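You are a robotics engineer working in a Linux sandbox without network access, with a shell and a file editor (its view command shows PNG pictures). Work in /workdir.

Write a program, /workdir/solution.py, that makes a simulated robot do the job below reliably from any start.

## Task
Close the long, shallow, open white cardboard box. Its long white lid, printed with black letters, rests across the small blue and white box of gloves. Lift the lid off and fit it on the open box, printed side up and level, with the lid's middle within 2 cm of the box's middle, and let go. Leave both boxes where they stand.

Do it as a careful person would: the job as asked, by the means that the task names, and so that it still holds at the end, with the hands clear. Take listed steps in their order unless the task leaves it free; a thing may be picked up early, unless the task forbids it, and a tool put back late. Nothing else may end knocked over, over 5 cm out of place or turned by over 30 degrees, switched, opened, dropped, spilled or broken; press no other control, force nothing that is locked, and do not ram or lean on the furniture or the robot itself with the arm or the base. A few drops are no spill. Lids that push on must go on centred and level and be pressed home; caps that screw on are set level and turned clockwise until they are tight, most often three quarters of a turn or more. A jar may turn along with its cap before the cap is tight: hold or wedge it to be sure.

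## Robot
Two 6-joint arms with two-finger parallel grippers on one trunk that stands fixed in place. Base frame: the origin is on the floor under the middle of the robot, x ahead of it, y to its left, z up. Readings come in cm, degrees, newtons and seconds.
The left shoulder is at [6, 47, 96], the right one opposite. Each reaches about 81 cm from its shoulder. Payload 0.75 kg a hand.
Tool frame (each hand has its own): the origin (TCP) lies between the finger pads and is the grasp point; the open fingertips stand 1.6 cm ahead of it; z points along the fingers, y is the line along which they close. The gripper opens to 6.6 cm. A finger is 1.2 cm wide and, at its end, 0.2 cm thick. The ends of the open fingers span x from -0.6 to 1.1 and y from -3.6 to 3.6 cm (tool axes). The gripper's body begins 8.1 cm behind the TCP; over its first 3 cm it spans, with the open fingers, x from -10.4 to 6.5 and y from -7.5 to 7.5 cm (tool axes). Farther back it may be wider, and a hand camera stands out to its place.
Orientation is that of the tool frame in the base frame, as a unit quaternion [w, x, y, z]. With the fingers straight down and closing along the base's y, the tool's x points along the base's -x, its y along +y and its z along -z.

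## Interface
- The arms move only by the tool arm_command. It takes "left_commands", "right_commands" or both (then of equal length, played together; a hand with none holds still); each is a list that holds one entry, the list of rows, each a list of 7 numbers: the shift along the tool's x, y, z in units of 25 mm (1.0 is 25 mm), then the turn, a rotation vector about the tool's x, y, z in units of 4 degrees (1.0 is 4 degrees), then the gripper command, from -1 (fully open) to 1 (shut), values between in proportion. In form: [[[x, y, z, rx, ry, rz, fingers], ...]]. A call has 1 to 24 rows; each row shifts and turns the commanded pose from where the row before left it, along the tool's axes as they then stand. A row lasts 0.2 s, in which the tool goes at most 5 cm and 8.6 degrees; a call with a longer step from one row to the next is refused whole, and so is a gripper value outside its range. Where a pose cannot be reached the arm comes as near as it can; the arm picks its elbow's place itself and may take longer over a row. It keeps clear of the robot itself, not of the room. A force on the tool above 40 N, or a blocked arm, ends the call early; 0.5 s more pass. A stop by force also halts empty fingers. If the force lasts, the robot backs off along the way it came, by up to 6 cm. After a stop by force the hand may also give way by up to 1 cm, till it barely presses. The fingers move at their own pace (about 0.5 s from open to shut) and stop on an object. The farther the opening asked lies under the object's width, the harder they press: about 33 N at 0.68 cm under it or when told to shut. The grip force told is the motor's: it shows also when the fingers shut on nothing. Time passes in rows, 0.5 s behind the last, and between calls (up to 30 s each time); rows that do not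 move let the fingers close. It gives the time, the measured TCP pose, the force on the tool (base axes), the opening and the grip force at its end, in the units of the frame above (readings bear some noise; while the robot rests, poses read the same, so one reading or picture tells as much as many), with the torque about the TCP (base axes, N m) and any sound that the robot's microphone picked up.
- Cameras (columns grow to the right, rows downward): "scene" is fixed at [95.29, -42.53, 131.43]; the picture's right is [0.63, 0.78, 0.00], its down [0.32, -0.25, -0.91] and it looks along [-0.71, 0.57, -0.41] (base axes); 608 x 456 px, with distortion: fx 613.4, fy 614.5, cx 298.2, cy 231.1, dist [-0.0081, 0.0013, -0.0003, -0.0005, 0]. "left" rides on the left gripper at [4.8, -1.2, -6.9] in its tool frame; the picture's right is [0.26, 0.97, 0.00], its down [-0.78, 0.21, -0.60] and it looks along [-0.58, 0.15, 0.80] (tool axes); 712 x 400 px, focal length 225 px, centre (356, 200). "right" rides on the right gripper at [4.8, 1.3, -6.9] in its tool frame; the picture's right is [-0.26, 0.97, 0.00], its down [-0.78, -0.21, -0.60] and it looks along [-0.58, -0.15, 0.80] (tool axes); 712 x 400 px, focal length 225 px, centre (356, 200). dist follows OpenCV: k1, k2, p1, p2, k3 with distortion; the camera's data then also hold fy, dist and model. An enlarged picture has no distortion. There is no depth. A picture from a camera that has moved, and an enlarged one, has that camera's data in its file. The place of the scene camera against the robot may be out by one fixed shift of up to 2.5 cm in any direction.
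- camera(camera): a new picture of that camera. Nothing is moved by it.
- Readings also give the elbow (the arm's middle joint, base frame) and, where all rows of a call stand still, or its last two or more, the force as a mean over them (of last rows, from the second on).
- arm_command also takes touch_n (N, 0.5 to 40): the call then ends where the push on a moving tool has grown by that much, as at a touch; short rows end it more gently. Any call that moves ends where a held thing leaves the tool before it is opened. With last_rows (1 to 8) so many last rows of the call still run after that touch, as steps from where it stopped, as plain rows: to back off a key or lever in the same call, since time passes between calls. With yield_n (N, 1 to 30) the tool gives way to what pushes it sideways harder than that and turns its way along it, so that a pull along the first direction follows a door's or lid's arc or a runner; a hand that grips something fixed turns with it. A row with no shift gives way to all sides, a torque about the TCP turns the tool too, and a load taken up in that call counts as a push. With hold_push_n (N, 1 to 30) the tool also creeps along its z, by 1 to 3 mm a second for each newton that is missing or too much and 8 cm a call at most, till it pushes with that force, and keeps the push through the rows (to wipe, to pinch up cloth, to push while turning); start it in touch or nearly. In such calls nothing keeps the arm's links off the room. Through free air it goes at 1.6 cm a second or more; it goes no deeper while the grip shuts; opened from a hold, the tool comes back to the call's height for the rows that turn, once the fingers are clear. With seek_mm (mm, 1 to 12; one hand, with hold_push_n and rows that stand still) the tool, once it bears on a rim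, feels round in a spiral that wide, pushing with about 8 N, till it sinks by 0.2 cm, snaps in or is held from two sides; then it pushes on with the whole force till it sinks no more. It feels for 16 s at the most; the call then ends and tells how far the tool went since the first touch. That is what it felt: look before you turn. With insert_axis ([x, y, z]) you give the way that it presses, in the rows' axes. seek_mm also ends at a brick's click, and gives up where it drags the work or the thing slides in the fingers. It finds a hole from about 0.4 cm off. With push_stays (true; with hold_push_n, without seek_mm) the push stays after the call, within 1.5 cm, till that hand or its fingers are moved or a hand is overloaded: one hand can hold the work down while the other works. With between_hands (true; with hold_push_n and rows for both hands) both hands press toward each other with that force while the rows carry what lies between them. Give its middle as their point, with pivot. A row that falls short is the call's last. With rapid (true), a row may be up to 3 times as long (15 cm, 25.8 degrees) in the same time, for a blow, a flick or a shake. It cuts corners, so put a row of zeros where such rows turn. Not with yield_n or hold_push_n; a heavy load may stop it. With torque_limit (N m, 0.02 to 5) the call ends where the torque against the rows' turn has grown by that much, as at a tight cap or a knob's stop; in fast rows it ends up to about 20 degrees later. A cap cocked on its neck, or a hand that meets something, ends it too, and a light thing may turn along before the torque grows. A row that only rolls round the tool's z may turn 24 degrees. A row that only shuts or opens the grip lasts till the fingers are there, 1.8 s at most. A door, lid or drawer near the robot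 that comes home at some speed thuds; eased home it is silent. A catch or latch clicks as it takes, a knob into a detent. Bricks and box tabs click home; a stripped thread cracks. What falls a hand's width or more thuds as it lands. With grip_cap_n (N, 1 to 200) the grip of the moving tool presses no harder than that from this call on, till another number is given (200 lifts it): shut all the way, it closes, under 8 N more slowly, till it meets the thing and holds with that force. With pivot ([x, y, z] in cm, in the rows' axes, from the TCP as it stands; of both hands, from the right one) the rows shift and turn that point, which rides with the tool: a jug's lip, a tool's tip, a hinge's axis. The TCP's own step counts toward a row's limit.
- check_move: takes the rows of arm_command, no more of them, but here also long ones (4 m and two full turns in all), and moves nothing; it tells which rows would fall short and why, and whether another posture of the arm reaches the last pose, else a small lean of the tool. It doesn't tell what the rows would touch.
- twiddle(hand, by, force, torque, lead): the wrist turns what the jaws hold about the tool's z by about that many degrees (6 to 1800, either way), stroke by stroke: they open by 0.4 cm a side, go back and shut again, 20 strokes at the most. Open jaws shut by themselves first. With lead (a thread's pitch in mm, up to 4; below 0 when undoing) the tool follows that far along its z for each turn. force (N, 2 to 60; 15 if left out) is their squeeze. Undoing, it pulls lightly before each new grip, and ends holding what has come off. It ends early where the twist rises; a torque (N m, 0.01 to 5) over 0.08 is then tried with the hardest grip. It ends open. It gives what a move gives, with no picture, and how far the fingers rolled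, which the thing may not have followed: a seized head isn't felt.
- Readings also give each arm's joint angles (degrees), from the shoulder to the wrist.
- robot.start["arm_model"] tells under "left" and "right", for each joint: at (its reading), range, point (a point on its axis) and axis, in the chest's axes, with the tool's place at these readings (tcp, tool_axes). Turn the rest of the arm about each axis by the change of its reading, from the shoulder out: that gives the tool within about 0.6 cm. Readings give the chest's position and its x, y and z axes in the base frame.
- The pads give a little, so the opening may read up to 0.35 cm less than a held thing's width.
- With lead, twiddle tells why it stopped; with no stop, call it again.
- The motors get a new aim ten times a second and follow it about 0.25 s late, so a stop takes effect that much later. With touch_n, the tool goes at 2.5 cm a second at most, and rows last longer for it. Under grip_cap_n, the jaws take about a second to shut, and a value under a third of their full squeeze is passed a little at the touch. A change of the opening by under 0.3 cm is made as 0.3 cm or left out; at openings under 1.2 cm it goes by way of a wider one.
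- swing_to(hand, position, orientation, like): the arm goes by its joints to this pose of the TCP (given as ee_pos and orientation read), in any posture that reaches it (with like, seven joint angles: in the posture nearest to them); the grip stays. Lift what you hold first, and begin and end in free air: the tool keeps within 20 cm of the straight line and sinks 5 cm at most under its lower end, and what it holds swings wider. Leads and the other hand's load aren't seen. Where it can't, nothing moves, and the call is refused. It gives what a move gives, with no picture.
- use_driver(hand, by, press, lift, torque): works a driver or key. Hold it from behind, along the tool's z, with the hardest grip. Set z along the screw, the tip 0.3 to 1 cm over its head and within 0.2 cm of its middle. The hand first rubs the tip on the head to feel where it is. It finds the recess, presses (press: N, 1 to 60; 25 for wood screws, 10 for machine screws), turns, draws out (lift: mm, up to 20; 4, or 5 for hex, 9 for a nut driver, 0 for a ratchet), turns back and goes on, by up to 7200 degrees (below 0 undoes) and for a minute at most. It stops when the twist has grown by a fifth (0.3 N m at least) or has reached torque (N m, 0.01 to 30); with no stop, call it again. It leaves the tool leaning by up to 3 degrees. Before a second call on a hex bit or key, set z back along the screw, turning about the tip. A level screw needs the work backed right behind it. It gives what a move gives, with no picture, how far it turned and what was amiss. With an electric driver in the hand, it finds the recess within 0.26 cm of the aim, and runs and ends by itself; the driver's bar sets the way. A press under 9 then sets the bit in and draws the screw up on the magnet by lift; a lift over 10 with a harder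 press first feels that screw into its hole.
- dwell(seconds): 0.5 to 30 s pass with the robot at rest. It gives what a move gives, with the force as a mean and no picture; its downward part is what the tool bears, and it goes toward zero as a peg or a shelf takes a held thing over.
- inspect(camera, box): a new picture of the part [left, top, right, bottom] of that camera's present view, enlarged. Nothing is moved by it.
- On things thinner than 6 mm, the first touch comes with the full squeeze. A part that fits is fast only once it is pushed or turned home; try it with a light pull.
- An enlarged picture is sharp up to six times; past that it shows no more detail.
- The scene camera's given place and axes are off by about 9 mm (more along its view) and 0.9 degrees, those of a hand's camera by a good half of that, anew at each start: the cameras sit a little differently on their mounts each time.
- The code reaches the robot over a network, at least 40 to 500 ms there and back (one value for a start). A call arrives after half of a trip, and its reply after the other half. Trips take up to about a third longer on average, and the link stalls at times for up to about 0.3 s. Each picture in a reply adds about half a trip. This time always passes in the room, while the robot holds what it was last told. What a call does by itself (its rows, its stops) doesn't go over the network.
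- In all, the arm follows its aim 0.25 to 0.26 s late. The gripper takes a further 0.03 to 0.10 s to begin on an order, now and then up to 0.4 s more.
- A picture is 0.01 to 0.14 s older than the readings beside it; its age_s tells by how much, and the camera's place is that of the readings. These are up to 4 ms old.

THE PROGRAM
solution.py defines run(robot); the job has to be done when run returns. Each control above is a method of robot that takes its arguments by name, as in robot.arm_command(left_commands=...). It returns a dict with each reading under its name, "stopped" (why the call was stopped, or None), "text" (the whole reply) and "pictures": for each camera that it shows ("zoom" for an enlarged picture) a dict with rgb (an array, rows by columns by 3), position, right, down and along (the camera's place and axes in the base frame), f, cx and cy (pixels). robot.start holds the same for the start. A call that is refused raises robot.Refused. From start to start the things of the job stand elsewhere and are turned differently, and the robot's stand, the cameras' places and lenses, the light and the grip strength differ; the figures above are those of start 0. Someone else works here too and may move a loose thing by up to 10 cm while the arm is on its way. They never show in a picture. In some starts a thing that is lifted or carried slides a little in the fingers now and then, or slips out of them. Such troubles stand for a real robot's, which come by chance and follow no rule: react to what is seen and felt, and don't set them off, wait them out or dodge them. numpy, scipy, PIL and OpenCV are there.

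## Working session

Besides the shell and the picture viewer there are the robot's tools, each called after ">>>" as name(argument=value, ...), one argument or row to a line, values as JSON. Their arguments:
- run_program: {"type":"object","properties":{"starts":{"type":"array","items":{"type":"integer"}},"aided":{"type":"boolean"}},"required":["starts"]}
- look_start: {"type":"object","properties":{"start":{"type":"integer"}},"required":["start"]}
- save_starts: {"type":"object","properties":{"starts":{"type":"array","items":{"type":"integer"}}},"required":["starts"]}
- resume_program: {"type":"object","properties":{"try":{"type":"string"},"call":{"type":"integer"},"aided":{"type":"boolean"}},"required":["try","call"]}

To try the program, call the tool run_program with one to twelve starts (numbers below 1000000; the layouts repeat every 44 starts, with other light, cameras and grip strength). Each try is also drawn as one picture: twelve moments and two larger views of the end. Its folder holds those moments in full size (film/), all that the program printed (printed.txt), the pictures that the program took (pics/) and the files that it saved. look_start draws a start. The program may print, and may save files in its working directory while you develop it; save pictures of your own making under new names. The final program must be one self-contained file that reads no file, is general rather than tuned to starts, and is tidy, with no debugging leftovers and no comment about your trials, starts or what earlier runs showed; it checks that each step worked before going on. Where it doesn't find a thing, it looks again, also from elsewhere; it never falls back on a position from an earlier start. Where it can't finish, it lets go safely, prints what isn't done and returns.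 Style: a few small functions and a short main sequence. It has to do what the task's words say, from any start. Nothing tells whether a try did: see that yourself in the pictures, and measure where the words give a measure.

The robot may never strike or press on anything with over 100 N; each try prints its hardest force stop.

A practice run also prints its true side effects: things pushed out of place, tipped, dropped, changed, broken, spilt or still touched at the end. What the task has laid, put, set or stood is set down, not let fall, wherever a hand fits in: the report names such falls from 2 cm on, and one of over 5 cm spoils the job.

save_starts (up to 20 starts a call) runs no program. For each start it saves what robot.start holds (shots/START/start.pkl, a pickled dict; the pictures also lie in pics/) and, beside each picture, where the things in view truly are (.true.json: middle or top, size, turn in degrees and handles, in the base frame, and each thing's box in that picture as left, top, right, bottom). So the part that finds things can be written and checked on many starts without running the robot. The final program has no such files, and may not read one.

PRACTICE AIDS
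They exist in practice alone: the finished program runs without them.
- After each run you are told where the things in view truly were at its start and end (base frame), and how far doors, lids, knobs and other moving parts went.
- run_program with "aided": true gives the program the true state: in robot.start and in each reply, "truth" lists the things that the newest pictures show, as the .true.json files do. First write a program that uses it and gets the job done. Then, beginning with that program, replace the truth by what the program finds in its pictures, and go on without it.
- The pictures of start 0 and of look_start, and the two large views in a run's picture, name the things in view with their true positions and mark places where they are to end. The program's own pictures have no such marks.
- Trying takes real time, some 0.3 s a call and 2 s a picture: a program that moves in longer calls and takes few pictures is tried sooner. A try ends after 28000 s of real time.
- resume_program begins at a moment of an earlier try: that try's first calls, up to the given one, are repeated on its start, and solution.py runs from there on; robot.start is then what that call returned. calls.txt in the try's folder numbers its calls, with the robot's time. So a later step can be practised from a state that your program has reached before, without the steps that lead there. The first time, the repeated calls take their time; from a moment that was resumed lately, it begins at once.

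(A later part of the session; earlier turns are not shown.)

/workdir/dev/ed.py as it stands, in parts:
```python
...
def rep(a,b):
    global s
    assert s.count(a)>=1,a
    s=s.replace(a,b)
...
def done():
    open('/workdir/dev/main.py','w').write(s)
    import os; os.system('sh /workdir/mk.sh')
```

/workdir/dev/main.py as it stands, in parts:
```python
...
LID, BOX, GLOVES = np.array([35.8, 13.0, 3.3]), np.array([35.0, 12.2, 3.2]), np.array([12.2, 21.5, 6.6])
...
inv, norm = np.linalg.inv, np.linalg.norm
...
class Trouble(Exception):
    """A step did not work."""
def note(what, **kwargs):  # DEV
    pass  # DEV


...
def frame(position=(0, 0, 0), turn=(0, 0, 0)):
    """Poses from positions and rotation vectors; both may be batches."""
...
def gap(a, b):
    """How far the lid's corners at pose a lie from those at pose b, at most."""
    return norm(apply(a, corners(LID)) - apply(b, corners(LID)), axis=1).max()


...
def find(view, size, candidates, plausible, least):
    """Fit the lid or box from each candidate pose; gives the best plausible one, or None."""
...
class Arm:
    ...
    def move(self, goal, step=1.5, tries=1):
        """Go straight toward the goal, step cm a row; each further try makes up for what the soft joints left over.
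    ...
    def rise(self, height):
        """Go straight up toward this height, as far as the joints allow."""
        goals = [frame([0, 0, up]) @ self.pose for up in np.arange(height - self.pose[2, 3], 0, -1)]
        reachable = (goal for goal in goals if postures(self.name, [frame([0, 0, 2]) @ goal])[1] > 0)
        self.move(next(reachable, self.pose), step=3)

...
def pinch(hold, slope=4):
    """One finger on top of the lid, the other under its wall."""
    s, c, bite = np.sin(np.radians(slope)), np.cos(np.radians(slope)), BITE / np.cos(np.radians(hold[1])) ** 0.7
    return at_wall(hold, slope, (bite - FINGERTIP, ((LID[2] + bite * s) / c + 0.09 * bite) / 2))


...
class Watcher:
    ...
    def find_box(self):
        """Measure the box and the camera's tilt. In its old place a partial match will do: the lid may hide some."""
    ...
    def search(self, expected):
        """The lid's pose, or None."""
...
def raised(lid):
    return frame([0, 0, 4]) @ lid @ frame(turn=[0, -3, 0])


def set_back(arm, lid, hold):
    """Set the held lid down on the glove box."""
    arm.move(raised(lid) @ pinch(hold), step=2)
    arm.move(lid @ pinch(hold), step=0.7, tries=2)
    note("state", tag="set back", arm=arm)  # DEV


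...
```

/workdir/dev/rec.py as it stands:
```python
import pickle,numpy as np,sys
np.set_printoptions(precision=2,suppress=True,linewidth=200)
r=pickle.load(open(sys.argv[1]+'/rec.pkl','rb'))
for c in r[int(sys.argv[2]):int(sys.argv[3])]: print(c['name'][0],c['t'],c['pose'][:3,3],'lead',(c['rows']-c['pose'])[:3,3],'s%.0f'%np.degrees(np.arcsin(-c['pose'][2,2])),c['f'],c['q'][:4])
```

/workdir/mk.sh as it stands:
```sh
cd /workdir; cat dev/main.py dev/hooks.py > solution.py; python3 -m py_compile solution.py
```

```bash
cd /workdir; sed -n 680,1011p dev/main.py
```

```text
        return None

    def box_stands(self, lid):
        """Whether what the lid left visible of the box, in the last picture, is where it was."""
        cv2.fillConvexPoly(self.view.grey, cv2.convexHull(np.int32(self.view.project(frame(), around(lid, LID, 0)))), 0)
        _, match, in_view = fit(self.view, lambda eye: carton_edges(BOX, eye), self.box, 3, [0.1] * 6)
        note("stands", match=round(match, 2), in_view=round(in_view, 2))  # DEV
        return in_view < 0.25 or match > 0.33


def calibrate(arm, view):
    """Find where the camera really sits from the outline of the open fingers; the clearest outline so far counts."""
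    view.grey, view.dark = cv2.GaussianBlur(np.float32(view.grey > 1.25 * view.dark), (0, 0), 1) * 50, -1
    guesses = arm.pose @ frame([(0, 0, 0), *itertools.product((-0.6, 0.6), repeat=3)])
    fits = (fit(view, lambda eye: finger_edges(arm.width), guess, 30, [0.5] * 3 + [0.3] * 3) for guess in guesses)
    seen, match, _ = max(fits, key=lambda f: f[1])
    note("fingers", view=view, arm=arm, seen=seen, match=match)  # DEV
    if match > arm.mount_match:
        arm.mount_error, arm.mount_match = arm.mount_error @ inv(view.pose) @ arm.pose @ inv(seen) @ view.pose, match


def sight(arm, lid, spreads):
    """The lid as this hand's own camera sees it."""
    for cm in spreads:
        view = arm.look(around(lid, LID, 2 * cm))
        seen = find_lid(view, lid, cm, 0.75)
        if seen is not None:
            return seen
    raise Trouble("the lid is not where it was")


def closer_look(arm, lid):
    """The lid from nearby, where it may be cut off so that only its end wall tells."""
    view = arm.look(around(lid, LID, 2))
    seen = find_lid(view, lid, 0.7, 0.75)
    seen = find_wall(view, lid) if seen is None else seen
    return sight(arm, lid, (1.5,)) if seen is None else seen


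def take(arm, lid, hold, joints):
    """Steer the open fingers round the lid's end by sight, and pinch it. Gives the lid's pose."""
    first = viewpoint(lid, hold, 1)
    arm.swing(frame([0, 0, 2]) @ first, joints)
    arm.open_to(OPENING)
    calibrate(arm, arm.look())
    lid = sight(arm, lid, (2, 3.5))
    arm.move(viewpoint(lid, hold, 0.4), step=2, tries=2)
    lid = closer_look(arm, lid)
    arm.move(viewpoint(lid, hold, 0), tries=3)
    if arm.mount_match < 0.85:
        calibrate(arm, arm.look())
    for _ in range(4):
        seen = find_wall(arm.look(), lid)
        lid = lid if seen is None else seen
        if norm((lid @ pinch(hold) - arm.pose)[:3, 3]) < 0.3:
            break
        arm.move(lid @ pinch(hold), step=1, tries=3)
    arm.open_to(0)
    note("state", tag="pinched", arm=arm)  # DEV
    if not arm.holding:
        raise Trouble("the fingers missed the lid")
    return lid


def back_off(arm):
    """Open the fingers, draw them out and raise the hand."""
    with contextlib.suppress(Trouble, arm.robot.Refused):
        arm.open_to(OPENING)
        if arm.pose[2, 3] < 107:
            arm.move(arm.pose @ frame([0, 0, -5]))
    with contextlib.suppress(Trouble, arm.robot.Refused):
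        arm.rise(116)


@contextlib.contextmanager
def going_on(*arms):
    """If a step fails, say so, let go, get these hands clear and go on."""
    try:
        yield
    except (Trouble, arms[0].robot.Refused) as trouble:
        print("Trouble:", trouble)
        note("trouble", text=str(trouble))  # DEV
        for arm in arms:
            back_off(arm)


def park(arm):
    """Bring the hand home; where the joints find no way, it first goes part of the way in a straight line."""
    home = frame([20, 28 * SIDE[arm.name], 120], [0, 170, 0])
    for _ in range(3):
        with contextlib.suppress(arm.robot.Refused):
            arm.swing(home, postures(arm.name, [home])[0][0])
            return arm.open_to(0)
        arm.move(frame(8 * unit((home - arm.pose)[:3, 3])) @ arm.pose, step=3)


def raised(lid):
    return frame([0, 0, 4]) @ lid @ frame(turn=[0, -3, 0])


def set_back(arm, lid, hold):
    """Set the held lid down on the glove box."""
    arm.move(raised(lid) @ pinch(hold), step=2)
    arm.move(lid @ pinch(hold), step=0.7, tries=2)
    note("state", tag="set back", arm=arm)  # DEV


def pick(arms, lid, box, missed):
    """Pinch the lid in a way that suits putting it on. Gives the plan and the lid's pose as the holding hand saw it."""
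    for _ in range(3):
        way = plan(lid, box, missed)
        note("plan", name=way.hand, tag=(way.hold, way.swivel), lid=way.lid, box=way.box)  # DEV
        holder = arms[way.hand]
        if abs(arms[OTHER[way.hand]].pose[1, 3]) < 22 or arms[OTHER[way.hand]].pose[2, 3] < 118:
            park(arms[OTHER[way.hand]])
        missed.append((way.hand, way.hold))
        seen = take(holder, way.lid, way.hold, way.joints)
        if not way.swivel:
            return way, seen
        for share in (0, 0.3, 0.6):
            holder.move(raised(swivelled(seen, way.swivel * share)) @ pinch(way.hold))
        set_back(holder, swivelled(seen, way.swivel), way.hold)
        back_off(holder)
        note("state", tag="left", arm=holder)  # DEV
        lid = swivelled(way.lid, way.swivel)
        missed.pop()
    raise Trouble("there is no room to put the lid on")


class Carrier:
    """The hand that holds the lid, steered by what the watcher sees."""

    def __init__(self, arm, hold, watcher):
        self.arm, self.hold, self.watcher = arm, hold, watcher
        self.in_hand = inv(pinch(hold))

    @property
    def lid(self):
        """The lid's pose in the box's frame."""
        return inv(self.watcher.box) @ self.arm.pose @ self.in_hand

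    def steer(self, goal, within=0.5, tries=1, step=1.0):
        """Bring the lid to a pose in the box's frame."""
        arm, grasp = self.arm, pinch(self.hold)
        for _ in range(tries):
            arm.move(arm.displaced(self.watcher.box @ self.lid @ grasp, self.watcher.box @ goal @ grasp), step)
            seen = self.watcher.search(arm.pose @ self.in_hand)
            if seen is None or not arm.holding:
                raise Trouble("the lid is not where the hand should have it")
            self.in_hand = inv(arm.pose) @ seen
            note("steer", carrier=self, goal=goal)  # DEV
            if gap(self.lid, goal) < within:
                break


def hook(carrier, low):
    """Dip one far corner of the lid beside the box's, then sweep it down against that corner, so that the other one
    clears the rim too. The lid keeps its slant and direction all the way, as the joints lag when they turn back."""
    carrier.steer(beside_box(low), 2.0, 3, step=2)
    carrier.steer(over_box(low, 1.0, 1.2, 4.0, pitch=2), 1.0, 3)
    if not carrier.watcher.box_stands(carrier.arm.pose @ carrier.in_hand):
        return False
    carrier.steer(over_box(low, 1.2, 1.2, 2.0), 0.7, 3)
    carrier.steer(over_box(low, 0.9, 0.9, 0.5), 0.5, 3)
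    carrier.steer(over_box(low, 0.6, 0.4, -0.4), 0.6, 2)
    carrier.steer(over_box(low, -0.1, -0.9, -2.0), step=0.6)
    carrier.steer(over_box(low, -0.3, -0.9, -2.2, 7.5, 0))
    if apply(carrier.lid, corners(LID, -LID[2]))[[0, 3], 2].max() < -0.9:
        return True
    draw_clear(carrier, low)
    return False


def draw_clear(carrier, low):
    """With the lid's dipped corner, draw the box's far end a little away from whatever stands in the other's way."""
    carrier.steer(over_box(low, 0.2, 0.6, -1.2, yaw=1), 0.6, 2)
    carrier.steer(over_box(low, -1.4, 2.2, -1.2, yaw=3.5), step=0.6)


def let_down(carrier):
    """Rest the lid's near end on the lower finger, then draw that out, ever steeper, until the wall slides off it."""
    arm, watcher, foot = carrier.arm, carrier.watcher, [-LID[0] / 2, carrier.hold[0], -LID[2]]
    back, axis = -watcher.box[:3, 0], unit(np.cross([0, 0, 1], arm.pose[:3, 2]))
    rise = 2.3 - apply(carrier.lid, foot)[2] + (OPENING - arm.width) / 2
    arm.open_to(4.5)
    arm.move(frame([0, 0, rise]) @ arm.pose, tries=3)
    arm.open_to(OPENING)
    lid = watcher.search(watcher.box @ over_box(0, -0.3, 0, -3, 8.5, 0))
    rise = 0 if lid is None else 2.3 - apply(inv(watcher.box) @ lid, foot)[2]
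    note("state", tag="opened %.1f" % rise, arm=arm)  # DEV
    start = frame([0, 0, rise]) @ arm.pose
    tip = apply(start, [0, -carrier.hold[2] * OPENING / 2, 0])
    slope = -np.degrees(np.arcsin(start[2, 2]))
    for degrees, cm in ((slope, 0), (22, 0.6), (32, 1.5), (45, 2.6), (45, 4.5)):
        arm.move(frame(cm * back) @ turned_about(tip, (degrees - slope) * axis) @ start, tries=2)
        note("state", tag="tilt", arm=arm)  # DEV


def squarest(arm, way, lid):
    """The hold for the squeeze: as nearly along the lid as the arm has room for."""
    _, skew, camera_side = way.hold
    for share in (0, 0.25, 0.5, 0.75, 1):
        hold = (0, share * skew, camera_side)
        path = [viewpoint(lid, hold, 0.7), lid @ straddle(hold), lid @ straddle(hold) @ frame([0, 0, -4])]
        joints, margin = postures(arm.name, [arm.pose] + path)
        if margin > 8 and np.abs(joints[0] - arm.joints).max() < 45 and not crowding(path, way.lid, way.box):
            break
    note("squarest", hold=hold, margin=margin)  # DEV
    return hold


def squeeze_home(arm, lid, hold, nudge):
    """Back the box's wall with one finger while the other draws the lid against it, so that its raised end drops.
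    The lower finger first pushes the box by nudge cm, away from the bench's edge. Tells whether the lid gave."""
    pose = straddle(hold)
    arm.move(viewpoint(lid, hold, 0.7), step=2)
    arm.swing(frame([0, 0, 1]) @ viewpoint(lid, hold, 0.7), arm.joints)
    lid = sight(arm, lid, (1.2, 2, 3))
    arm.move(lid @ frame([-2, 0, 1.2]) @ pose, tries=2)
    view = arm.look()
    closer = [seen for seen in (find_lid(view, lid, 0.8, 0.7), find_wall(view, lid)) if seen is not None] or [lid]
    lid = frame(apply(np.array(closer), NEAR_END).mean(0) - apply(lid, NEAR_END)) @ lid
    arm.move(lid @ frame([-0.3, 0, 0.6]) @ pose, step=0.7, tries=2)
    lid = frame(nudge * lid[:3, 0] * [1, 1, 0]) @ lid
    arm.move(lid @ frame([-0.3, 0, 0.6]) @ pose, step=0.3, tries=2)
    note("state", tag="before", arm=arm)  # DEV
    arm.move(lid @ frame([-0.3, 0, -0.25]) @ pose, step=0.5)
    note("state", tag="touch", arm=arm)  # DEV
    arm.open_to(4.3, force=8)
    note("state", tag="closed", arm=arm)  # DEV
    tips = apply(arm.pose, [0, 0, FINGERTIP])
    arm.play([frame(-share * lid[:3, 0]) @ turned_about(tips, -share * (12 - abs(hold[1]) / 15) * lid[:3, 1]) @ arm.aim
              for share in np.linspace(0, 1, 36)])
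    note("state", tag="rock", arm=arm)  # DEV
    gave = arm.width < 4.5
    arm.open_to(OPENING)
    for lift, back in ((0.4, 1), (0.3, 3)):
        arm.move(frame([0, 0, lift]) @ arm.pose @ frame([0, 0, -back]), step=1, tries=2)
    note("state", tag="away", arm=arm)  # DEV
    return gave


def carry_over(carrier, way, lid):
    """Lift the pinched lid and hook its far end over the box; where that fails, measure the box anew."""
    holder, watcher = carrier.arm, carrier.watcher
    if norm((watcher.box - way.box)[:2, 3]) > 5:
        raise Trouble("the box has been moved")
    holder.move(raised(lid) @ pinch(way.hold), tries=2)
    note("state", tag="lifted", arm=holder)  # DEV
    if holder.width < LID[2] - 0.4:
        raise Trouble("the lid has slid in the fingers")
    for _ in range(3):
        if hook(carrier, way.low):
            return
        carrier.steer(over_box(way.low, -0.5, 2.2, 4.0, pitch=2, yaw=2))
        carrier.steer(beside_box(way.low))
        holder.move(raised(lid) @ pinch(way.hold), step=2)
        watcher.find_box()
    raise Trouble("the lid's far end would not go over the box")


def lay_on(arms, way, lid):
    """Lay the pinched lid on the box, far end hooked; if that fails, it goes back on the glove box.
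    Gives the watcher, and the box's pose as the holding hand reckons it."""
    holder, free = arms[way.hand], arms[OTHER[way.hand]]
    watcher = Watcher(free, way.box)
    carrier = Carrier(holder, way.hold, watcher)
    try:
        watcher.take_post(way.low)
        carry_over(carrier, way, lid)
    except (Trouble, holder.robot.Refused):
        if holder.holding and norm((holder.pose - lid @ pinch(way.hold))[:3, 3]) > 1.5:
            holder.rise(104)
            astray = (pinch(way.hold) @ carrier.in_hand)[1, 3]
            set_back(holder, lid @ frame([0, -astray, 0]), way.hold)
        park(free)
        raise
    box = frame((holder.pose - watcher.box @ carrier.lid @ pinch(way.hold))[:3, 3]) @ watcher.box
    with going_on(holder):
        let_down(carrier)
    return watcher, box


def seat(arm, way, watcher, box):
    """Work the lid's raised end down until the watcher sees all four corners home. box is its pose for this hand."""
    guesses = [AJAR, frame([0, 0, CARD])]
    for squeezes in range(7):
        sightings = (watcher.search(watcher.box @ guess) for guess in guesses)
        seen = next((lid for lid in sightings if lid is not None), None)
        if seen is None:
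            back_off(arm)
            continue
        lid = inv(watcher.box) @ seen
        note("end", rel=lid)  # DEV
        if apply(lid, corners(LID))[:, 2].max() < 1.4:
            return norm(lid[:2, 3]) < 5
        if squeezes == 6 or norm(lid[:2, 3]) > 3.8:
            break
        guesses = [lid, frame([*lid[:2, 3], CARD], turn_of(lid) * [0, 0, 1])]
        with going_on(arm):
            nudge = np.clip(min(squeezes + 0.2, 2.5) - lid[0, 3], 0.3, 2)
            if squeeze_home(arm, box @ lid, squarest(arm, way, box @ lid), nudge):
                guesses.reverse()
    return False


def get_ready(arm):
    """Raise the hand clear of the bench, toward its own side."""
    calibrate(arm, View(arm.robot.start["pictures"][arm.name], arm.mount_error))
    (x, y, _), side = arm.pose[:3, 3], SIDE[arm.name]
    with going_on(arm):
        arm.move(frame([min(0, 27 - x), side * max(0, 22 - side * y), 10]) @ arm.pose, step=4)


def run(robot):
    note("start", robot=robot)  # DEV
    arms, missed, closed = {name: Arm(robot, name) for name in SIDE}, [], False
    for arm in arms.values():
        get_ready(arm)
    for _ in range(6):
        with going_on(*arms.values()):
            for arm in sorted(arms.values(), key=lambda arm: -arm.pose[2, 3]):
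                park(arm)
            box = survey(arms, BOX, RIM_Z, BOX_LOOKOUTS)
            lid = survey(arms, LID, LID_Z, LID_LOOKOUTS)
            way, lid = pick(arms, lid, box, missed)
            watcher, box = lay_on(arms, way, lid)
            closed = seat(arms[way.hand], way, watcher, box)
            back_off(arms[way.hand])
            break
    if not closed:
        print("Not done: the lid is not seated on the box.")
```

```bash
cd /workdir; cat lg.sh; cat hk.sh; cat dev/hooks.py | sed -n 1,140p; ls runs | tail -40
```

```text
# usage: sh lg.sh run from-pattern starts...
r=$1; p=$2; shift; shift
for s in "$@"; do echo == $s; grep '^plan' runs/${r}_start$s/log.txt | cut -c1-32; sed -n "/$p/,\$p" runs/${r}_start$s/log.txt | grep -v 'see box\|find lid m0.[89]\|find lid m1' | sed 's/  */ /g; s/steer //; s/\[ /[/g; s/ \]/]/g' | cut -c1-200; done
r=$1; shift
for s in "$@"; do f=${r}_start$s; echo == $f; grep '^plan' runs/$f/log.txt | cut -c1-40; grep "steer\|^stands\|^end\|trouble" runs/$f/log.txt | sed 's/  */ /g; s/steer //; s/\[ /[/g; s/ \]/]/g; s/ w .* L/ L/' | awk '{split($0,p,"far \\["); split(p[2],q,"[] ]"); if (!/far/ || q[3]<0.1) print}' | cut -c1-170; done

import pickle
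np.set_printoptions(precision=2, suppress=True, linewidth=200)
D = dict(n=0, truth={}, log=None, calls=0)
def say(*a):
    print(*a, file=D['log'], flush=True)
def tpose(name):
    t = D['truth'].get(name)
    if not t: return None
    return frame(np.array(t['centre']) + [0, 0, t['size'][2] / 2], [0, 0, t['yaw']])
def tstr():
    return ' '.join((f"L{t['centre']} y{t['yaw']:.0f} t{t['tilt']} z{t['foot_top_z']}" if n[-3:] == 'lid' else f"B{t['centre'][:2]} y{t['yaw']:.1f}").replace(', ', ' ') for n, t in D['truth'].items() if n.startswith('chart'))
def pstr(T):
    y, p, r = Rot.from_matrix(T[:3, :3]).as_euler('ZYX', degrees=True)
    return f'{T[:3,3]} ypr {y:.1f} {p:.1f} {r:.1f}'
def save(view, items, tag):
    im = view.picture['rgb'][:, :, ::-1].copy()
    for edges, pose, col in items:
        if pose is None: continue
        if isinstance(edges, np.ndarray): edges = carton_edges(edges, apply(inv(pose), view.eye))
        for a, b, s in edges:
            ok = apply(inv(view.pose) @ pose, np.linspace(a, b, 40))[:, 2] > 1
            if ok.sum() > 1:
                p = np.clip(view.project(pose, np.linspace(a, b, 40)[ok]), -5000, 5000)
                cv2.line(im, tuple((p[0] * 16).astype(int).tolist()), tuple((p[-1] * 16).astype(int).tolist()), col, 1, cv2.LINE_AA, 4)
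    cv2.imwrite(f"d{D['n']:02d}_{tag}.jpg", im)
    pickle.dump(dict(pic=view.picture, pose=view.pose, items=items, truth=dict(D['truth'])), open(f"d{D['n']:02d}_{tag}.pkl", 'wb'))
def note(what, **k):
    if what == 'start':
        D['log'] = open('log.txt', 'w'); D['truth'] = {t['name']: t for t in k['robot'].start.get('truth', [])}; say(tstr())
    elif what == 'look':
        D['n'] += 1; D['truth'].update({t['name']: t for t in k['reply'].get('truth', [])})
    elif what == 'find':
        size, pose, view = k['size'], k['pose'], k['view']; name = 'lid' if size is LID else 'box'
        say(f"{D['n']} find {name} m{k['match']:.2f} sat{(view.grey>253).mean():.2f}", '' if pose is None else pstr(pose), '' if pose is None or D.get('exp') is None else f"off {apply(inv(D['exp'])@pose,NEAR_END)-NEAR_END}"); D['exp'] = None
        save(view, [(size, pose, (0, 0, 255))], name)
    elif what == 'call':
        a = k['arm']; D.setdefault('rec', []).append(dict(name=a.name, rows=k['rows'], pose=a.pose, q=a.reply[a.name + '_joint angles'], t=a.reply['time_s'], stopped=a.reply['stopped'], f=a.reply[a.name + '_contact_force']))
        pickle.dump(D['rec'], open('rec.pkl', 'wb'))
    elif what == 'moved':
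        D.setdefault('mv', []).append((k['shift'], *(k['arm'].pose - k['goal'])[:3, 3], norm(turn_of(inv(k['goal']) @ k['arm'].pose)), k['arm'].reply['time_s'])); np.save('mv.npy', D['mv'])
    elif what == 'expect':
        D['exp'] = k['pose']
    elif what == 'see':
        save(k['view'], [(LID, k['lid'], (0, 0, 255)), (BOX, k['box'], (0, 200, 0))], 'lid')
    elif what == 'fingers':
        say(f"{D['n']} fingers m{k['match']:.2f}", pstr(inv(k['arm'].pose) @ k['seen']))
        save(k['view'], [(finger_edges(k['arm'].width), k['seen'], (0, 0, 255))], 'fing')
    elif what == 'near':
        say(f"{D['n']} near m{k['match']:.2f} v{k['in_view']:.2f} off", pstr(k['off']))
        save(k['view'], [(LID, k['pose'], (0, 0, 255))], 'near')
    elif what == 'state':
        a = k['arm']; D['truth'].update({t['name']: t for t in a.reply.get('truth', [])})
        say(k['tag'], a.reply['time_s'], a.pose[:3, 3], f"s{np.degrees(np.arcsin(-a.pose[2,2])):.0f}", 'w', a.width, a.reply[a.name + '_finger_force'], tstr())
    elif what == 'steer':
        c = k['carrier']; rel = c.lid
        F = apply(rel, corners(LID, -LID[2])); say('  steer far', F[[0, 3]].mean(0) - [17.9, 0, 0], 'near', F[[1, 2]].mean(0) + [17.9, 0, 0], pstr(rel).split('ypr')[1], f"gap {gap(rel, k['goal']):.2f} w {c.arm.width} bite {(inv(c.in_hand)[0,3]+17.9+1.6):.1f}", tstr())
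    elif what == 'plan':
        say('plan', k['name'], k['tag'], pstr(k['lid']), pstr(k['box']))
    elif what == 'end':
        say('end', pstr(k['rel']), tstr())
    else:
        say(what, *(f'{a}={pstr(v) if getattr(v, "shape", 0) == (4, 4) else v}' for a, v in k.items()))
056_start34
056_start35
056_start36
056_start37
056_start38
056_start39
056_start40
056_start41
056_start42
057_start34
057_start35
057_start38
058_start122
058_start34
058_start78
058_start87
059_start123
059_start131
059_start166
059_start204
059_start244
059_start35
059_start76
059_start77
059_start79
059_start80
059_start82
059_start87
060_start120
060_start121
060_start124
060_start167
060_start211
060_start255
060_start79
060_start81
060_start83
060_start84
060_start85
060_start86
```

```bash
cd /workdir; cat > dev/wid.py <<'E'
import glob,re,sys
for f in sorted(glob.glob('runs/0[456]*_start*/log.txt')):
    if f[5:8]<sys.argv[1]: continue
    t=open(f).read().splitlines()
    out=[]
    for l in t:
        if l.startswith('plan'): out.append('|'+re.sub(r'\s+','',l[5:l.find(')',l.find(')')+1)+1]))
        m=re.search(r'^(pinched|lifted).* w ([\d.]+)',l)
        if m: out.append(m[1][0]+m[2])
        m=re.search(r'steer.* w ([\d.]+) bite ([-\d.]+)',l)
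        if m: out.append((float(m[1]),float(m[2])))
        if l.startswith('trouble'): out.append('T')
    s='';cur=[]
    for o in out+['']:
        if isinstance(o,tuple): cur.append(o)
        else:
            if cur: s+=f' [{cur[0][0]}..{min(c[0] for c in cur)} b{cur[0][1]} n{len(cur)}]';cur=[]
            s+=' '+o
    w=[o[0] for o in out if isinstance(o,tuple)]
    if w and (min(w)<3.0 or 'T' in out): print(f[5:-8],s)
E
python3 dev/wid.py 050
```

```text
051_start178  |left((0,-30,-1),-20) p3.15 |left((0,15,1),0) p3.11 T |left((-3,15,1),0) p3.21 l3.04 [3.0..2.98 b3.5 n9] 
051_start184  |right((0,0,-1),-20) T |left((0,-30,-1),0) p3.18 l3.13 [3.11..3.08 b2.8 n10] 
051_start187  T |right((0,15,1),-20) p3.23 |left((0,0,1),0) p3.18 l3.17 [3.15..3.14 b1.5 n18] 
051_start190  |left((0,-15,-1),-20) p3.25 |left((0,15,1),0) T |left((0,30,1),0) p3.17 l3.15 [3.04..3.02 b1.4 n10] 
051_start193  |right((0,30,1),-20) T |left((0,-15,-1),-20) p3.15 |left((0,0,1),0) p3.15 l3.15 [3.04..3.04 b2.3 n8] 
051_start196  |left((0,-15,-1),-20) T |right((0,30,1),-20) p3.2 |left((0,30,1),0) p3.27 l3.23 [3.23..3.23 b2.6 n8] 
051_start199  |left((0,-30,-1),-20) p3.31 |left((0,30,1),0) T |left((0,0,-1),0) p3.22 l3.22 [3.19..3.17 b-0.0 n9] 
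051_start220  |left((0,-15,-1),-20) p3.29 |left((0,0,1),0) p3.17 T T |left((0,15,1),0) p3.21 l3.13 [3.04..3.04 b2.1 n10] T T T 
051_start224  |left((0,0,-1),-20) T |left((0,-30,-1),-20) p3.22 |left((0,30,1),0) p3.25 l3.25 [3.19..3.16 b0.9 n8] 
052_start178  |left((0,-30,-1),-20) p3.32 |left((0,15,1),0) p3.19 T |left((-3,15,1),0) p3.19 l3.07 [3.07..3.0 b3.6 n9] 
053_start229  |left((0,-45,-1),-35) p3.23 |left((-3,45,1),0) p3.07 l3.04 [2.9..2.9 b3.3 n8] 
054_start222  |right((0,30,1),-20) p3.23 |left((-3,15,1),0) p3.13 l3.1 [2.98..2.98 b3.2 n10] 
054_start231  |right((0,30,1),0) p3.23 l3.2 [3.14..3.1 b2.1 n9] T 
054_start235  |right((3,15,-1),-35) p3.24 |left((0,15,-1),0) p3.28 l3.2 [3.2..3.17 b0.3 n10] T 
054_start239  |right((0,30,1),-35) p3.18 |left((-3,15,1),0) p3.15 T |left((-3,30,1),0) p3.18 l3.18 [3.12..3.12 b1.2 n9] 
057_start34  |left((0,-30,-1),0) p3.34 l3.27 [3.27..3.08 b2.7 n30] T |left((-3,-15,1),0) p3.12 l3.12 [3.12..3.08 b2.8 n29] T |left((0,0,1),0) p3.15 l3.15 [3.15..3.12 b2.5 n32] T T T T 
057_start35  |right((0,45,1),-35) p3.17 |left((0,60,1),0) p3.31 l3.17 [3.17..3.13 b3.6 n8] T 
058_start87  |left((0,-30,-1),0) p0.0 T |right((0,30,1),0) p3.24 l3.24 [3.24..3.2 b4.1 n11] 
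059_start79  |right((0,45,1),-35) p3.2 |left((3,-45,-1),0) T |left((0,-60,-1),0) p3.22 l3.2 [3.2..3.2 b3.9 n8] T T T T T T 
060_start167  |right((0,45,1),-35) p3.26 |left((0,60,1),0) p3.18 l3.16 [3.09..3.08 b3.6 n9] T 
060_start79  |right((0,45,1),-35) p3.22 |left((0,60,1),0) p3.13 l2.99 [2.71..2.6 b4.4 n13] T T T T T T 
060_start81  |right((0,15,1),0) p3.2 l3.17 [3.17..3.15 b-0.3 n10] T 
060_start86  |right((0,0,-1),0) p3.08 l3.08 [3.05..3.05 b1.2 n9] T 
```

```bash
cd /workdir; grep -H '^lifted' runs/0[3-6]*_start*/log.txt | sed 's/.*runs\///; s/\/log.txt.* w / /' | awk '{print $2, $1}' | sort -n | head -16; grep -h '^lifted' runs/0[3-6]*_start*/log.txt | wc -l; sh lg.sh 060 lifted 79 | head -24
```

```text
2.72 048_start157
2.81 052_start220
2.99 060_start79
3.04 051_start178
3.04 053_start229
3.04 060_start85
3.06 049_start191
3.06 050_start200
3.06 055_start237
3.07 048_start110
3.07 052_start178
3.08 060_start86
3.1 044_start57
3.1 048_start134
3.1 048_start150
3.1 050_start186
154
== 79
plan right ((0, 45, 1), -35) [ 4
plan left ((0, 60, 1), 0) [41.16
lifted 106.7 [27.41 1.77 101.34] s5 w 2.99 27.2 L[39.8 -9.1 101.3] y-32 t3 z[99.1 103.4] B[35.4 19.3] y137.0
24 find lid m0.14 sat0.01 [31.47 19.14 105.13] ypr -36.8 -2.2 1.1 off [-0.15 -0.26 0.78]
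25 find lid m0.13 sat0.04 [31.01 18.53 105.2] ypr -38.4 -2.8 2.4 off [-0.12 -0.5 0.64]
 far [-3.63 -7.09 3.11] near [-3.35 -6.78 7.54] -0.5 7.1 -6.7 gap 6.75 w 2.71 bite 4.4 L[28.3 16.7 100.2] y-44 t10 z[95.7 104.8] B[35.4 19.3] y137.0
 far [-1.39 -3.05 4.99] near [-1.37 -3.38 6.] 0.5 1.6 -0.5 gap 2.91 w 2.62 bite 4.4 L[32.2 17.9 100.5] y-43 t1 z[98.4 102.6] B[35.4 19.3] y137.0
 far [-0.65 -3.42 7.57] near [-0.62 -3.37 6.14] -0.1 -2.3 -0.4 gap 0.37 w 2.62 bite 4.4 L[32.5 17.4 101.8] y-43 t2 z[99.3 104.2] B[35.4 19.3] y137.0
 far [0.9 -1.35 4.95] near [0.93 -2.53 5.94] 1.9 1.6 6.6 gap 0.23 w 2.6 bite 4.5 L[34.6 17.1 100.3] y-41 t7 z[97.4 103.2] B[35.4 19.3] y137.0
stands match=0.69 in_view=0.2
 far [0.95 -1. 3.38] near [1.14 -2.48 6.67] 2.4 5.3 7.3 gap 0.69 w 2.6 bite 4.5 L[34.9 17.1 99.9] y-41 t9 z[95.8 104.0] B[35.4 19.3] y137.0
 far [0.98 -1.14 1.23] near [1.22 -2.25 5.2] 1.8 6.4 7.0 gap 0.34 w 2.6 bite 4.5 L[34.9 17.1 98.1] y-42 t9 z[93.7 102.5] B[35.5 19.4] y136.0
 far [0.48 -0.61 0.35] near [0.69 -1.6 4.06] 1.6 6.0 7.0 gap 0.17 w 2.6 bite 4.5 L[35.0 17.9 97.1] y-42 t9 z[92.8 101.4] B[35.7 19.6] y135.0
 far [0.17 0.16 0.97] near [0.25 -0.8 3.02] 1.5 3.3 5.9 gap 2.42 w 2.6 bite 4.5 L[35.2 18.7 96.9] y-42 t7 z[93.6 100.2] B[35.9 19.8] y134.0
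 far [-0.44 1.32 -0.66] near [-0.2 -0.21 3.15] 2.5 6.1 0.4 gap 1.65 w 2.62 bite 4.6 L[35.6 19.8 96.1] y-41 t6 z[92.5 99.7] B[35.7 20.7] y136.0
 far [0.08 -0.77 -0.4] near [0.27 0.12 3.19] -1.4 5.8 6.0 gap 0.44 w 2.62 bite 4.5 L[35.2 18.7 96.3] y-45 t8 z[92.2 100.4] B[35.6 19.9] y132.0
 far [-0.83 -2.07 -0.33] near [-0.59 -0.05 3.28] -3.2 5.8 6.7 gap 0.27 w 2.62 bite 4.5 L[34.0 18.8 96.4] y-47 t9 z[92.2 100.5] B[34.5 20.0] y130.0
 far [-0.29 -2.14 3.23] near [-0.19 -1.1 5.7] -1.7 4.0 7.8 gap 1.66 w 2.62 bite 4.5 L[33.9 18.1 99.4] y-45 t9 z[95.6 103.1] B[34.6 19.2] y131.0
 far [-0.63 -3.09 7.33] near [-0.61 -3.73 6.29] 1.0 -1.7 1.5 gap 0.82 w 2.6 bite 4.5 L[32.5 17.4 101.8] y-42 t2 z[99.4 104.1] B[33.0 17.8] y135.0
39 find box m0.42 sat0.00 [28.48 31.62 95.92] ypr -87.7 2.4 6.3 
40 find box m0.44 sat0.07 [28.4 31.8 96.75] ypr 92.0 0.2 -5.6 
41 find box m0.34 sat0.00 [39.99 21.7 98.87] ypr 2.0 -5.4 9.8 
42 find box m0.35 sat0.08 [40.09 22.24 97.8] ypr 2.2 -5.3 10.3 
```

```bash
cd /workdir; cp dev/main.py dev/main_060.py; cat dev/ed.py; python3 - <<'E'
exec(open('/workdir/dev/ed.py').read())
rep('''            if seen is None or not arm.holding:
                raise Trouble("the lid is not where the hand should have it")
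            self.in_hand = inv(arm.pose) @ seen
            note("steer", carrier=self, goal=goal)  # DEV
            if gap(self.lid, goal) < within:
                break
''','''            if seen is None:
                raise Trouble("the lid is not where the hand should have it")
            self.in_hand = inv(arm.pose) @ seen
            note("steer", carrier=self, goal=goal)  # DEV
            self.check_grip()
            if gap(self.lid, goal) < within:
                break

    def check_grip(self):
        if self.arm.width < LID[2] - 0.45:
            raise Trouble("the lid has slid in the fingers")

    def bring_back(self, lid):
        """Carry the lid back above the pose it was taken from: higher if it droops, aside if it has turned.
        Gives the pose to set it down at."""
        slip = pinch(self.hold) @ self.in_hand
        droop = max(0, -slip[2, 0] * LID[0] + abs(slip[2, 1]) * LID[1] / 2 - 2)
        lid = lid @ frame([0, -slip[1, 3], 0])
        self.arm.rise(104 + droop)
        self.arm.move(frame([0, 0, droop]) @ raised(lid) @ pinch(self.hold), step=2)
        note("state", tag="back %.1f" % droop, arm=self.arm)  # DEV
        return lid
''')
rep('''    if holder.width < LID[2] - 0.4:
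        raise Trouble("the lid has slid in the fingers")
    for _ in range(3):''','''    carrier.check_grip()
    for _ in range(3):''')
rep('''        holder.move(raised(lid) @ pinch(way.hold), step=2)
        watcher.find_box()''','''        carrier.bring_back(lid)
        watcher.find_box()''')
rep('''            holder.rise(104)
            astray = (pinch(way.hold) @ carrier.in_hand)[1, 3]
            set_back(holder, lid @ frame([0, -astray, 0]), way.hold)
''','''            set_back(holder, carrier.bring_back(lid), way.hold)
''')
done()
E
python3 dev/rec.py runs/060_start79 30 45; grep -n "def rise" -A6 dev/main.py
```

```text
s=open('/workdir/dev/main.py').read()
def rep(a,b):
    global s
    assert s.count(a)>=1,a
    s=s.replace(a,b)
def block(a,b,new):
    global s
    i=s.index(a); j=s.index(b,i); s=s[:i]+new+s[j:]
def done():
    open('/workdir/dev/main.py','w').write(s)
    import os; os.system('sh /workdir/mk.sh')
r 67.2 [ 20.15 -27.51 119.17] lead [-0.15 -0.49  0.83] s81 [-0.3, 1.6, -8.3] [61.0, -19.5, 0.0, 84.6]
r 68.8 [ 20.13 -27.68 119.29] lead [-0.13 -0.32  0.71] s81 [0.2, 1.3, -5.6] [61.0, -19.7, 0.0, 84.5]
l 70.5 [ 14.7    1.4  112.15] lead [-0.01 -0.18  0.71] s37 [3.2, 21.2, -8.7] [99.0, 22.5, 0.0, 62.6]
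l 73.3 [ 14.74   1.35 112.19] lead [-0.05 -0.13  0.67] s36 [1.2, 3.2, -0.8] [99.0, 22.6, 0.0, 62.4]
l 76.6 [ 18.92  -1.02 101.83] lead [ 0.13 -0.12  0.77] s18 [2.6, 25.6, -1.0] [95.4, 43.1, 0.0, 58.2]
l 77.8 [ 18.63  -1.23 102.25] lead [-0.09 -0.    0.74] s18 [3.5, 25.8, -2.6] [95.6, 43.7, 0.0, 56.0]
l 80.5 [23.53  0.07 97.76] lead [ 0.11 -0.18  0.82] s5 [0.1, 27.9, 1.5] [89.9, 54.7, 0.0, 52.7]
l 81.7 [23.56 -0.15 98.2 ] lead [-0.01 -0.2   0.86] s5 [1.2, 28.3, 2.1] [89.9, 54.8, 0.0, 51.5]
l 84.0 [26.41  1.6  98.26] lead [0.19 0.13 2.4 ] s6 [-0.2, -29.2, -5.4] [86.6, 51.4, 0.0, 57.7]
l 85.2 [26.62  1.48 97.92] lead [ 0.1  -0.23  0.66] s6 [-1.3, 19.8, 2.5] [86.4, 51.9, 0.0, 57.3]
l 86.4 [26.49  1.33 98.16] lead [-0.07 -0.07  2.63] s6 [-0.7, 4.7, -7.2] [86.6, 51.6, 0.0, 57.2]
l 88.1 [26.93  1.51 98.18] lead [0.24 0.3  2.39] s6 [0.7, -27.9, -4.9] [86.1, 51.5, 0.0, 57.2]
l 89.3 [27.02  1.77 98.11] lead [0.27 0.21 2.47] s6 [-0.6, -29.3, -4.3] [86.1, 50.9, 0.0, 59.0]
l 91.0 [27.56  1.97 98.15] lead [0.17 0.18 2.43] s5 [0.5, -25.0, -5.4] [85.6, 50.3, 0.0, 60.4]
l 92.8 [27.65  1.96 98.3 ] lead [0.08 0.19 2.28] s5 [0.7, -19.1, 0.3] [85.5, 50.2, 0.0, 60.5]
404:    def rise(self, height):
405-        """Go straight up toward this height, as far as the joints allow."""
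406-        goals = [frame([0, 0, up]) @ self.pose for up in np.arange(height - self.pose[2, 3], 0, -1)]
407-        reachable = (goal for goal in goals if postures(self.name, [frame([0, 0, 2]) @ goal])[1] > 0)
408-        self.move(next(reachable, self.pose), step=3)
409-
410-    def displaced(self, now, goal):
```

```bash
cd /workdir; python3 - <<'E'
exec(open('/workdir/dev/ed.py').read())
rep('''    @property
    def holding(self):
        return self.grip > 0.9 and 2.5 < self.width < 4.2

''','')
rep('''    if not arm.holding:
        raise Trouble("the fingers missed the lid")''','''    if abs(arm.width - LID[2]) > 0.8:
        raise Trouble("the fingers missed the lid")''')
rep('if holder.holding and norm(','if holder.width > 1 and norm(')
done()
E
grep -n holding dev/main.py; for f in 057_start35 059_start123 059_start35 060_start167 060_start211 060_start255; do echo == $f; grep '^squarest\|^end\|^trouble\|^touch\|^closed\|^rock' runs/$f/log.txt | sed 's/  */ /g' | cut -c1-150; done
```

```text
784:    """Pinch the lid in a way that suits putting it on. Gives the plan and the lid's pose as the holding hand saw it."""
954:    Gives the watcher, and the box's pose as the holding hand reckons it."""
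== 057_start35
end [0.54 1.02 1.73] ypr 3.5 5.2 0.2 L[36.3 19.8 93.3] y-40 t5 z[90.1 96.6] B[35.5 20.5] y140.0
squarest hold=(0, 60, 1) margin=12.953953633652503
trouble text=stopped in row 4 (left hand): the force on the tool passed its limit at 40 N (the readings are from after the stop); the commanded pose i
end [2.32 1.86 1.69] ypr 3.4 5.1 0.3 L[38.2 19.2 93.3] y-40 t5 z[90.1 96.6] B[37.3 19.8] y140.0
squarest hold=(0, 45.0, 1) margin=8.726146652966108
touch 205.8 [24.92 29.72 94.51] s30 w 6.59 1.0 L[38.7 18.8 93.3] y-40 t5 z[90.1 96.5] B[37.9 19.5] y140.0
closed 212.0 [24.94 29.73 94.47] s29 w 6.52 7.9 L[38.7 18.8 93.3] y-40 t5 z[90.1 96.5] B[37.9 19.4] y140.0
rock 221.4 [24.01 30.43 93.7 ] s25 w 5.08 0.1 L[37.9 19.3 91.9] y-40 t0 z[90.2 93.5] B[37.8 19.4] y140.0
end [2.06 1.71 0.26] ypr 3.2 0.2 0.2 L[38.0 19.2 91.9] y-40 t0 z[90.2 93.5] B[38.0 19.3] y140.0
== 059_start123
end [0.38 0.73 1.79] ypr 2.7 5.0 -0.0 L[36.0 19.7 93.4] y-40 t5 z[90.2 96.6] B[35.4 20.2] y139.0
squarest hold=(0, 60, 1) margin=11.369605511760682
touch 183.1 [23.08 29.83 94.39] s21 w 6.59 0.4 L[36.5 19.2 93.3] y-40 t5 z[90.1 96.5] B[36.0 19.7] y139.0
closed 189.3 [23.09 29.84 94.36] s20 w 6.55 7.3 L[36.5 19.2 93.3] y-40 t5 z[90.1 96.5] B[36.0 19.7] y139.0
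rock 198.8 [22.1 30.41 93.85] s18 w 4.82 0.0 L[36.0 19.4 91.9] y-41 t0 z[90.2 93.5] B[35.9 19.5] y139.0
end [0.63 0.47 0.33] ypr 2.4 -0.0 -0.1 L[36.1 19.3 91.9] y-41 t0 z[90.2 93.5] B[36.1 19.4] y139.0
== 059_start35
end [-0.12 0.86 1.71] ypr 3.4 5.1 0.1 L[35.7 20.1 93.3] y-40 t5 z[90.1 96.6] B[34.9 20.8] y140.0
squarest hold=(0, 60, 1) margin=10.873243100597037
touch 174.6 [22.62 30.2 94.36] s21 w 6.62 0.0 L[36.4 19.7 93.3] y-40 t5 z[90.1 96.5] B[35.6 20.3] y140.0
closed 180.8 [22.62 30.16 94.35] s20 w 6.59 9.0 L[36.4 19.7 93.3] y-40 t5 z[90.1 96.5] B[35.6 20.3] y140.0
rock 189.7 [22. 30.38 94.11] s18 w 6.55 8.4 L[35.6 19.8 93.4] y-41 t5 z[90.2 96.5] B[35.3 20.2] y139.0
end [-0.35 0.25 1.73] ypr 4.3 5.0 0.1 L[35.1 19.9 93.4] y-39 t5 z[90.2 96.6] B[34.8 20.2] y141.0
squarest hold=(0, 60, 1) margin=10.45187749696332
touch 218.9 [22.81 28.88 94.35] s21 w 6.62 0.4 L[36.3 19.0 93.3] y-39 t5 z[90.1 96.5] B[36.0 19.3] y141.0
closed 225.1 [22.82 28.9 94.32] s20 w 6.59 9.1 L[36.2 19.0 93.3] y-39 t5 z[90.1 96.5] B[36.0 19.3] y141.0
rock 234.4 [21.78 29.57 93.45] s19 w 4.21 0.0 L[36.1 18.9 91.9] y-39 t0 z[90.2 93.5] B[36.1 19.0] y141.0
end [0.89 0.24 0.24] ypr 4.1 -0.0 0.1 L[36.1 18.9 91.9] y-39 t0 z[90.2 93.5] B[36.1 19.0] y141.0
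== 060_start167
end [0.53 0.94 1.71] ypr 3.2 5.1 0.2 L[36.2 19.8 93.4] y-40 t5 z[90.1 96.6] B[35.5 20.4] y140.0
squarest hold=(0, 60, 1) margin=12.48183671338957
trouble text=stopped in row 5 (left hand): the force on the tool passed its limit at 40 N (the readings are from after the stop); the commanded pose i
end [2.4 1.55 1.82] ypr 2.8 5.3 -0.8 L[37.9 18.9 93.4] y-41 t5 z[90.1 96.6] B[37.3 19.5] y139.0
squarest hold=(0, 45.0, 1) margin=9.444405973315014
touch 226.2 [24.91 29.55 94.53] s30 w 6.59 0.0 L[38.3 18.6 93.3] y-41 t5 z[90.1 96.5] B[37.7 19.1] y139.0
closed 232.4 [24.95 29.53 94.5 ] s29 w 6.5 7.0 L[38.3 18.6 93.3] y-41 t5 z[90.1 96.5] B[37.8 19.0] y139.0
rock 242.1 [23.88 30.08 93.99] s25 w 4.21 0.0 L[38.2 18.4 91.9] y-41 t0 z[90.2 93.5] B[38.2 18.5] y139.0
end [2.78 1.39 0.31] ypr 2.5 0.1 -0.7 L[38.2 18.4 91.9] y-41 t0 z[90.2 93.5] B[38.2 18.5] y139.0
== 060_start211
end [0.64 0.57 1.73] ypr 2.8 5.1 0.2 L[36.1 19.4 93.4] y-41 t5 z[90.1 96.6] B[35.4 20.0] y139.0
squarest hold=(0, 60, 1) margin=11.966145509423683
touch 187.2 [22.91 29.61 94.4 ] s21 w 6.6 0.1 L[36.5 19.1 93.3] y-41 t5 z[90.1 96.5] B[35.8 19.7] y139.0
closed 193.3 [22.97 29.64 94.39] s20 w 6.58 7.8 L[36.5 19.0 93.3] y-41 t5 z[90.1 96.5] B[35.9 19.6] y139.0
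rock 201.9 [22.28 29.96 94.1 ] s18 w 6.55 6.6 L[35.5 19.2 93.4] y-42 t5 z[90.2 96.5] B[35.4 19.5] y138.0
end [-0.07 -0.35 1.75] ypr 2.4 5.1 0.2 L[34.9 19.3 93.4] y-41 t5 z[90.2 96.6] B[34.8 19.5] y139.0
squarest hold=(0, 60, 1) margin=9.267372328104258
touch 228.0 [22.69 28.9 94.37] s21 w 6.6 0.0 L[36.1 18.3 93.3] y-41 t5 z[90.1 96.5] B[35.6 18.9] y139.0
closed 234.1 [22.74 28.89 94.34] s20 w 6.6 7.8 L[36.1 18.2 93.3] y-41 t5 z[90.1 96.5] B[35.6 18.8] y139.0
rock 242.8 [22.11 29.24 94.1 ] s18 w 6.55 6.5 L[35.2 18.4 93.4] y-42 t5 z[90.2 96.5] B[35.1 18.6] y138.0
end [ 0.45 -0.79 0.29] ypr 1.0 0.1 0.1 L[35.0 18.5 91.9] y-42 t0 z[90.2 93.5] B[35.0 18.6] y138.0
== 060_start255
end [0.26 0.93 1.67] ypr 2.9 5.1 0.1 L[36.0 20.0 93.3] y-40 t5 z[90.1 96.6] B[35.1 20.7] y140.0
squarest hold=(0, 60, 1) margin=11.753284626756226
touch 166.0 [23.42 29.31 94.33] s21 w 6.61 0.0 L[37.4 18.7 93.3] y-40 t5 z[90.1 96.5] B[36.5 19.5] y140.0
closed 172.0 [23.44 29.3 94.3 ] s20 w 6.6 9.6 L[37.4 18.7 93.3] y-40 t5 z[90.1 96.5] B[36.5 19.4] y140.0
rock 180.5 [22.75 29.58 94.03] s18 w 6.6 9.6 L[36.4 18.9 93.4] y-41 t5 z[90.2 96.5] B[36.1 19.3] y139.0
end [ 0.65 -0.02 1.69] ypr 3.9 5.0 0.1 L[35.7 19.0 93.4] y-39 t5 z[90.2 96.6] B[35.4 19.4] y141.0
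squarest hold=(0, 60, 1) margin=12.615094697214346
touch 203.6 [22.68 28.43 94.35] s21 w 6.6 0.2 L[36.2 18.6 93.3] y-39 t5 z[90.1 96.5] B[36.0 18.9] y141.0
closed 209.7 [22.73 28.43 94.33] s21 w 6.55 9.0 L[36.3 18.6 93.3] y-39 t5 z[90.2 96.5] B[36.1 18.9] y141.0
rock 218.2 [21.93 29.12 93.62] s18 w 4.21 0.2 L[36.6 18.4 91.9] y-40 t0 z[90.2 93.5] B[36.5 18.5] y140.0
end [1.62 0.1 0.21] ypr 3.8 0.0 0.0 L[36.6 18.4 91.9] y-40 t0 z[90.2 93.5] B[36.5 18.5] y140.0
```

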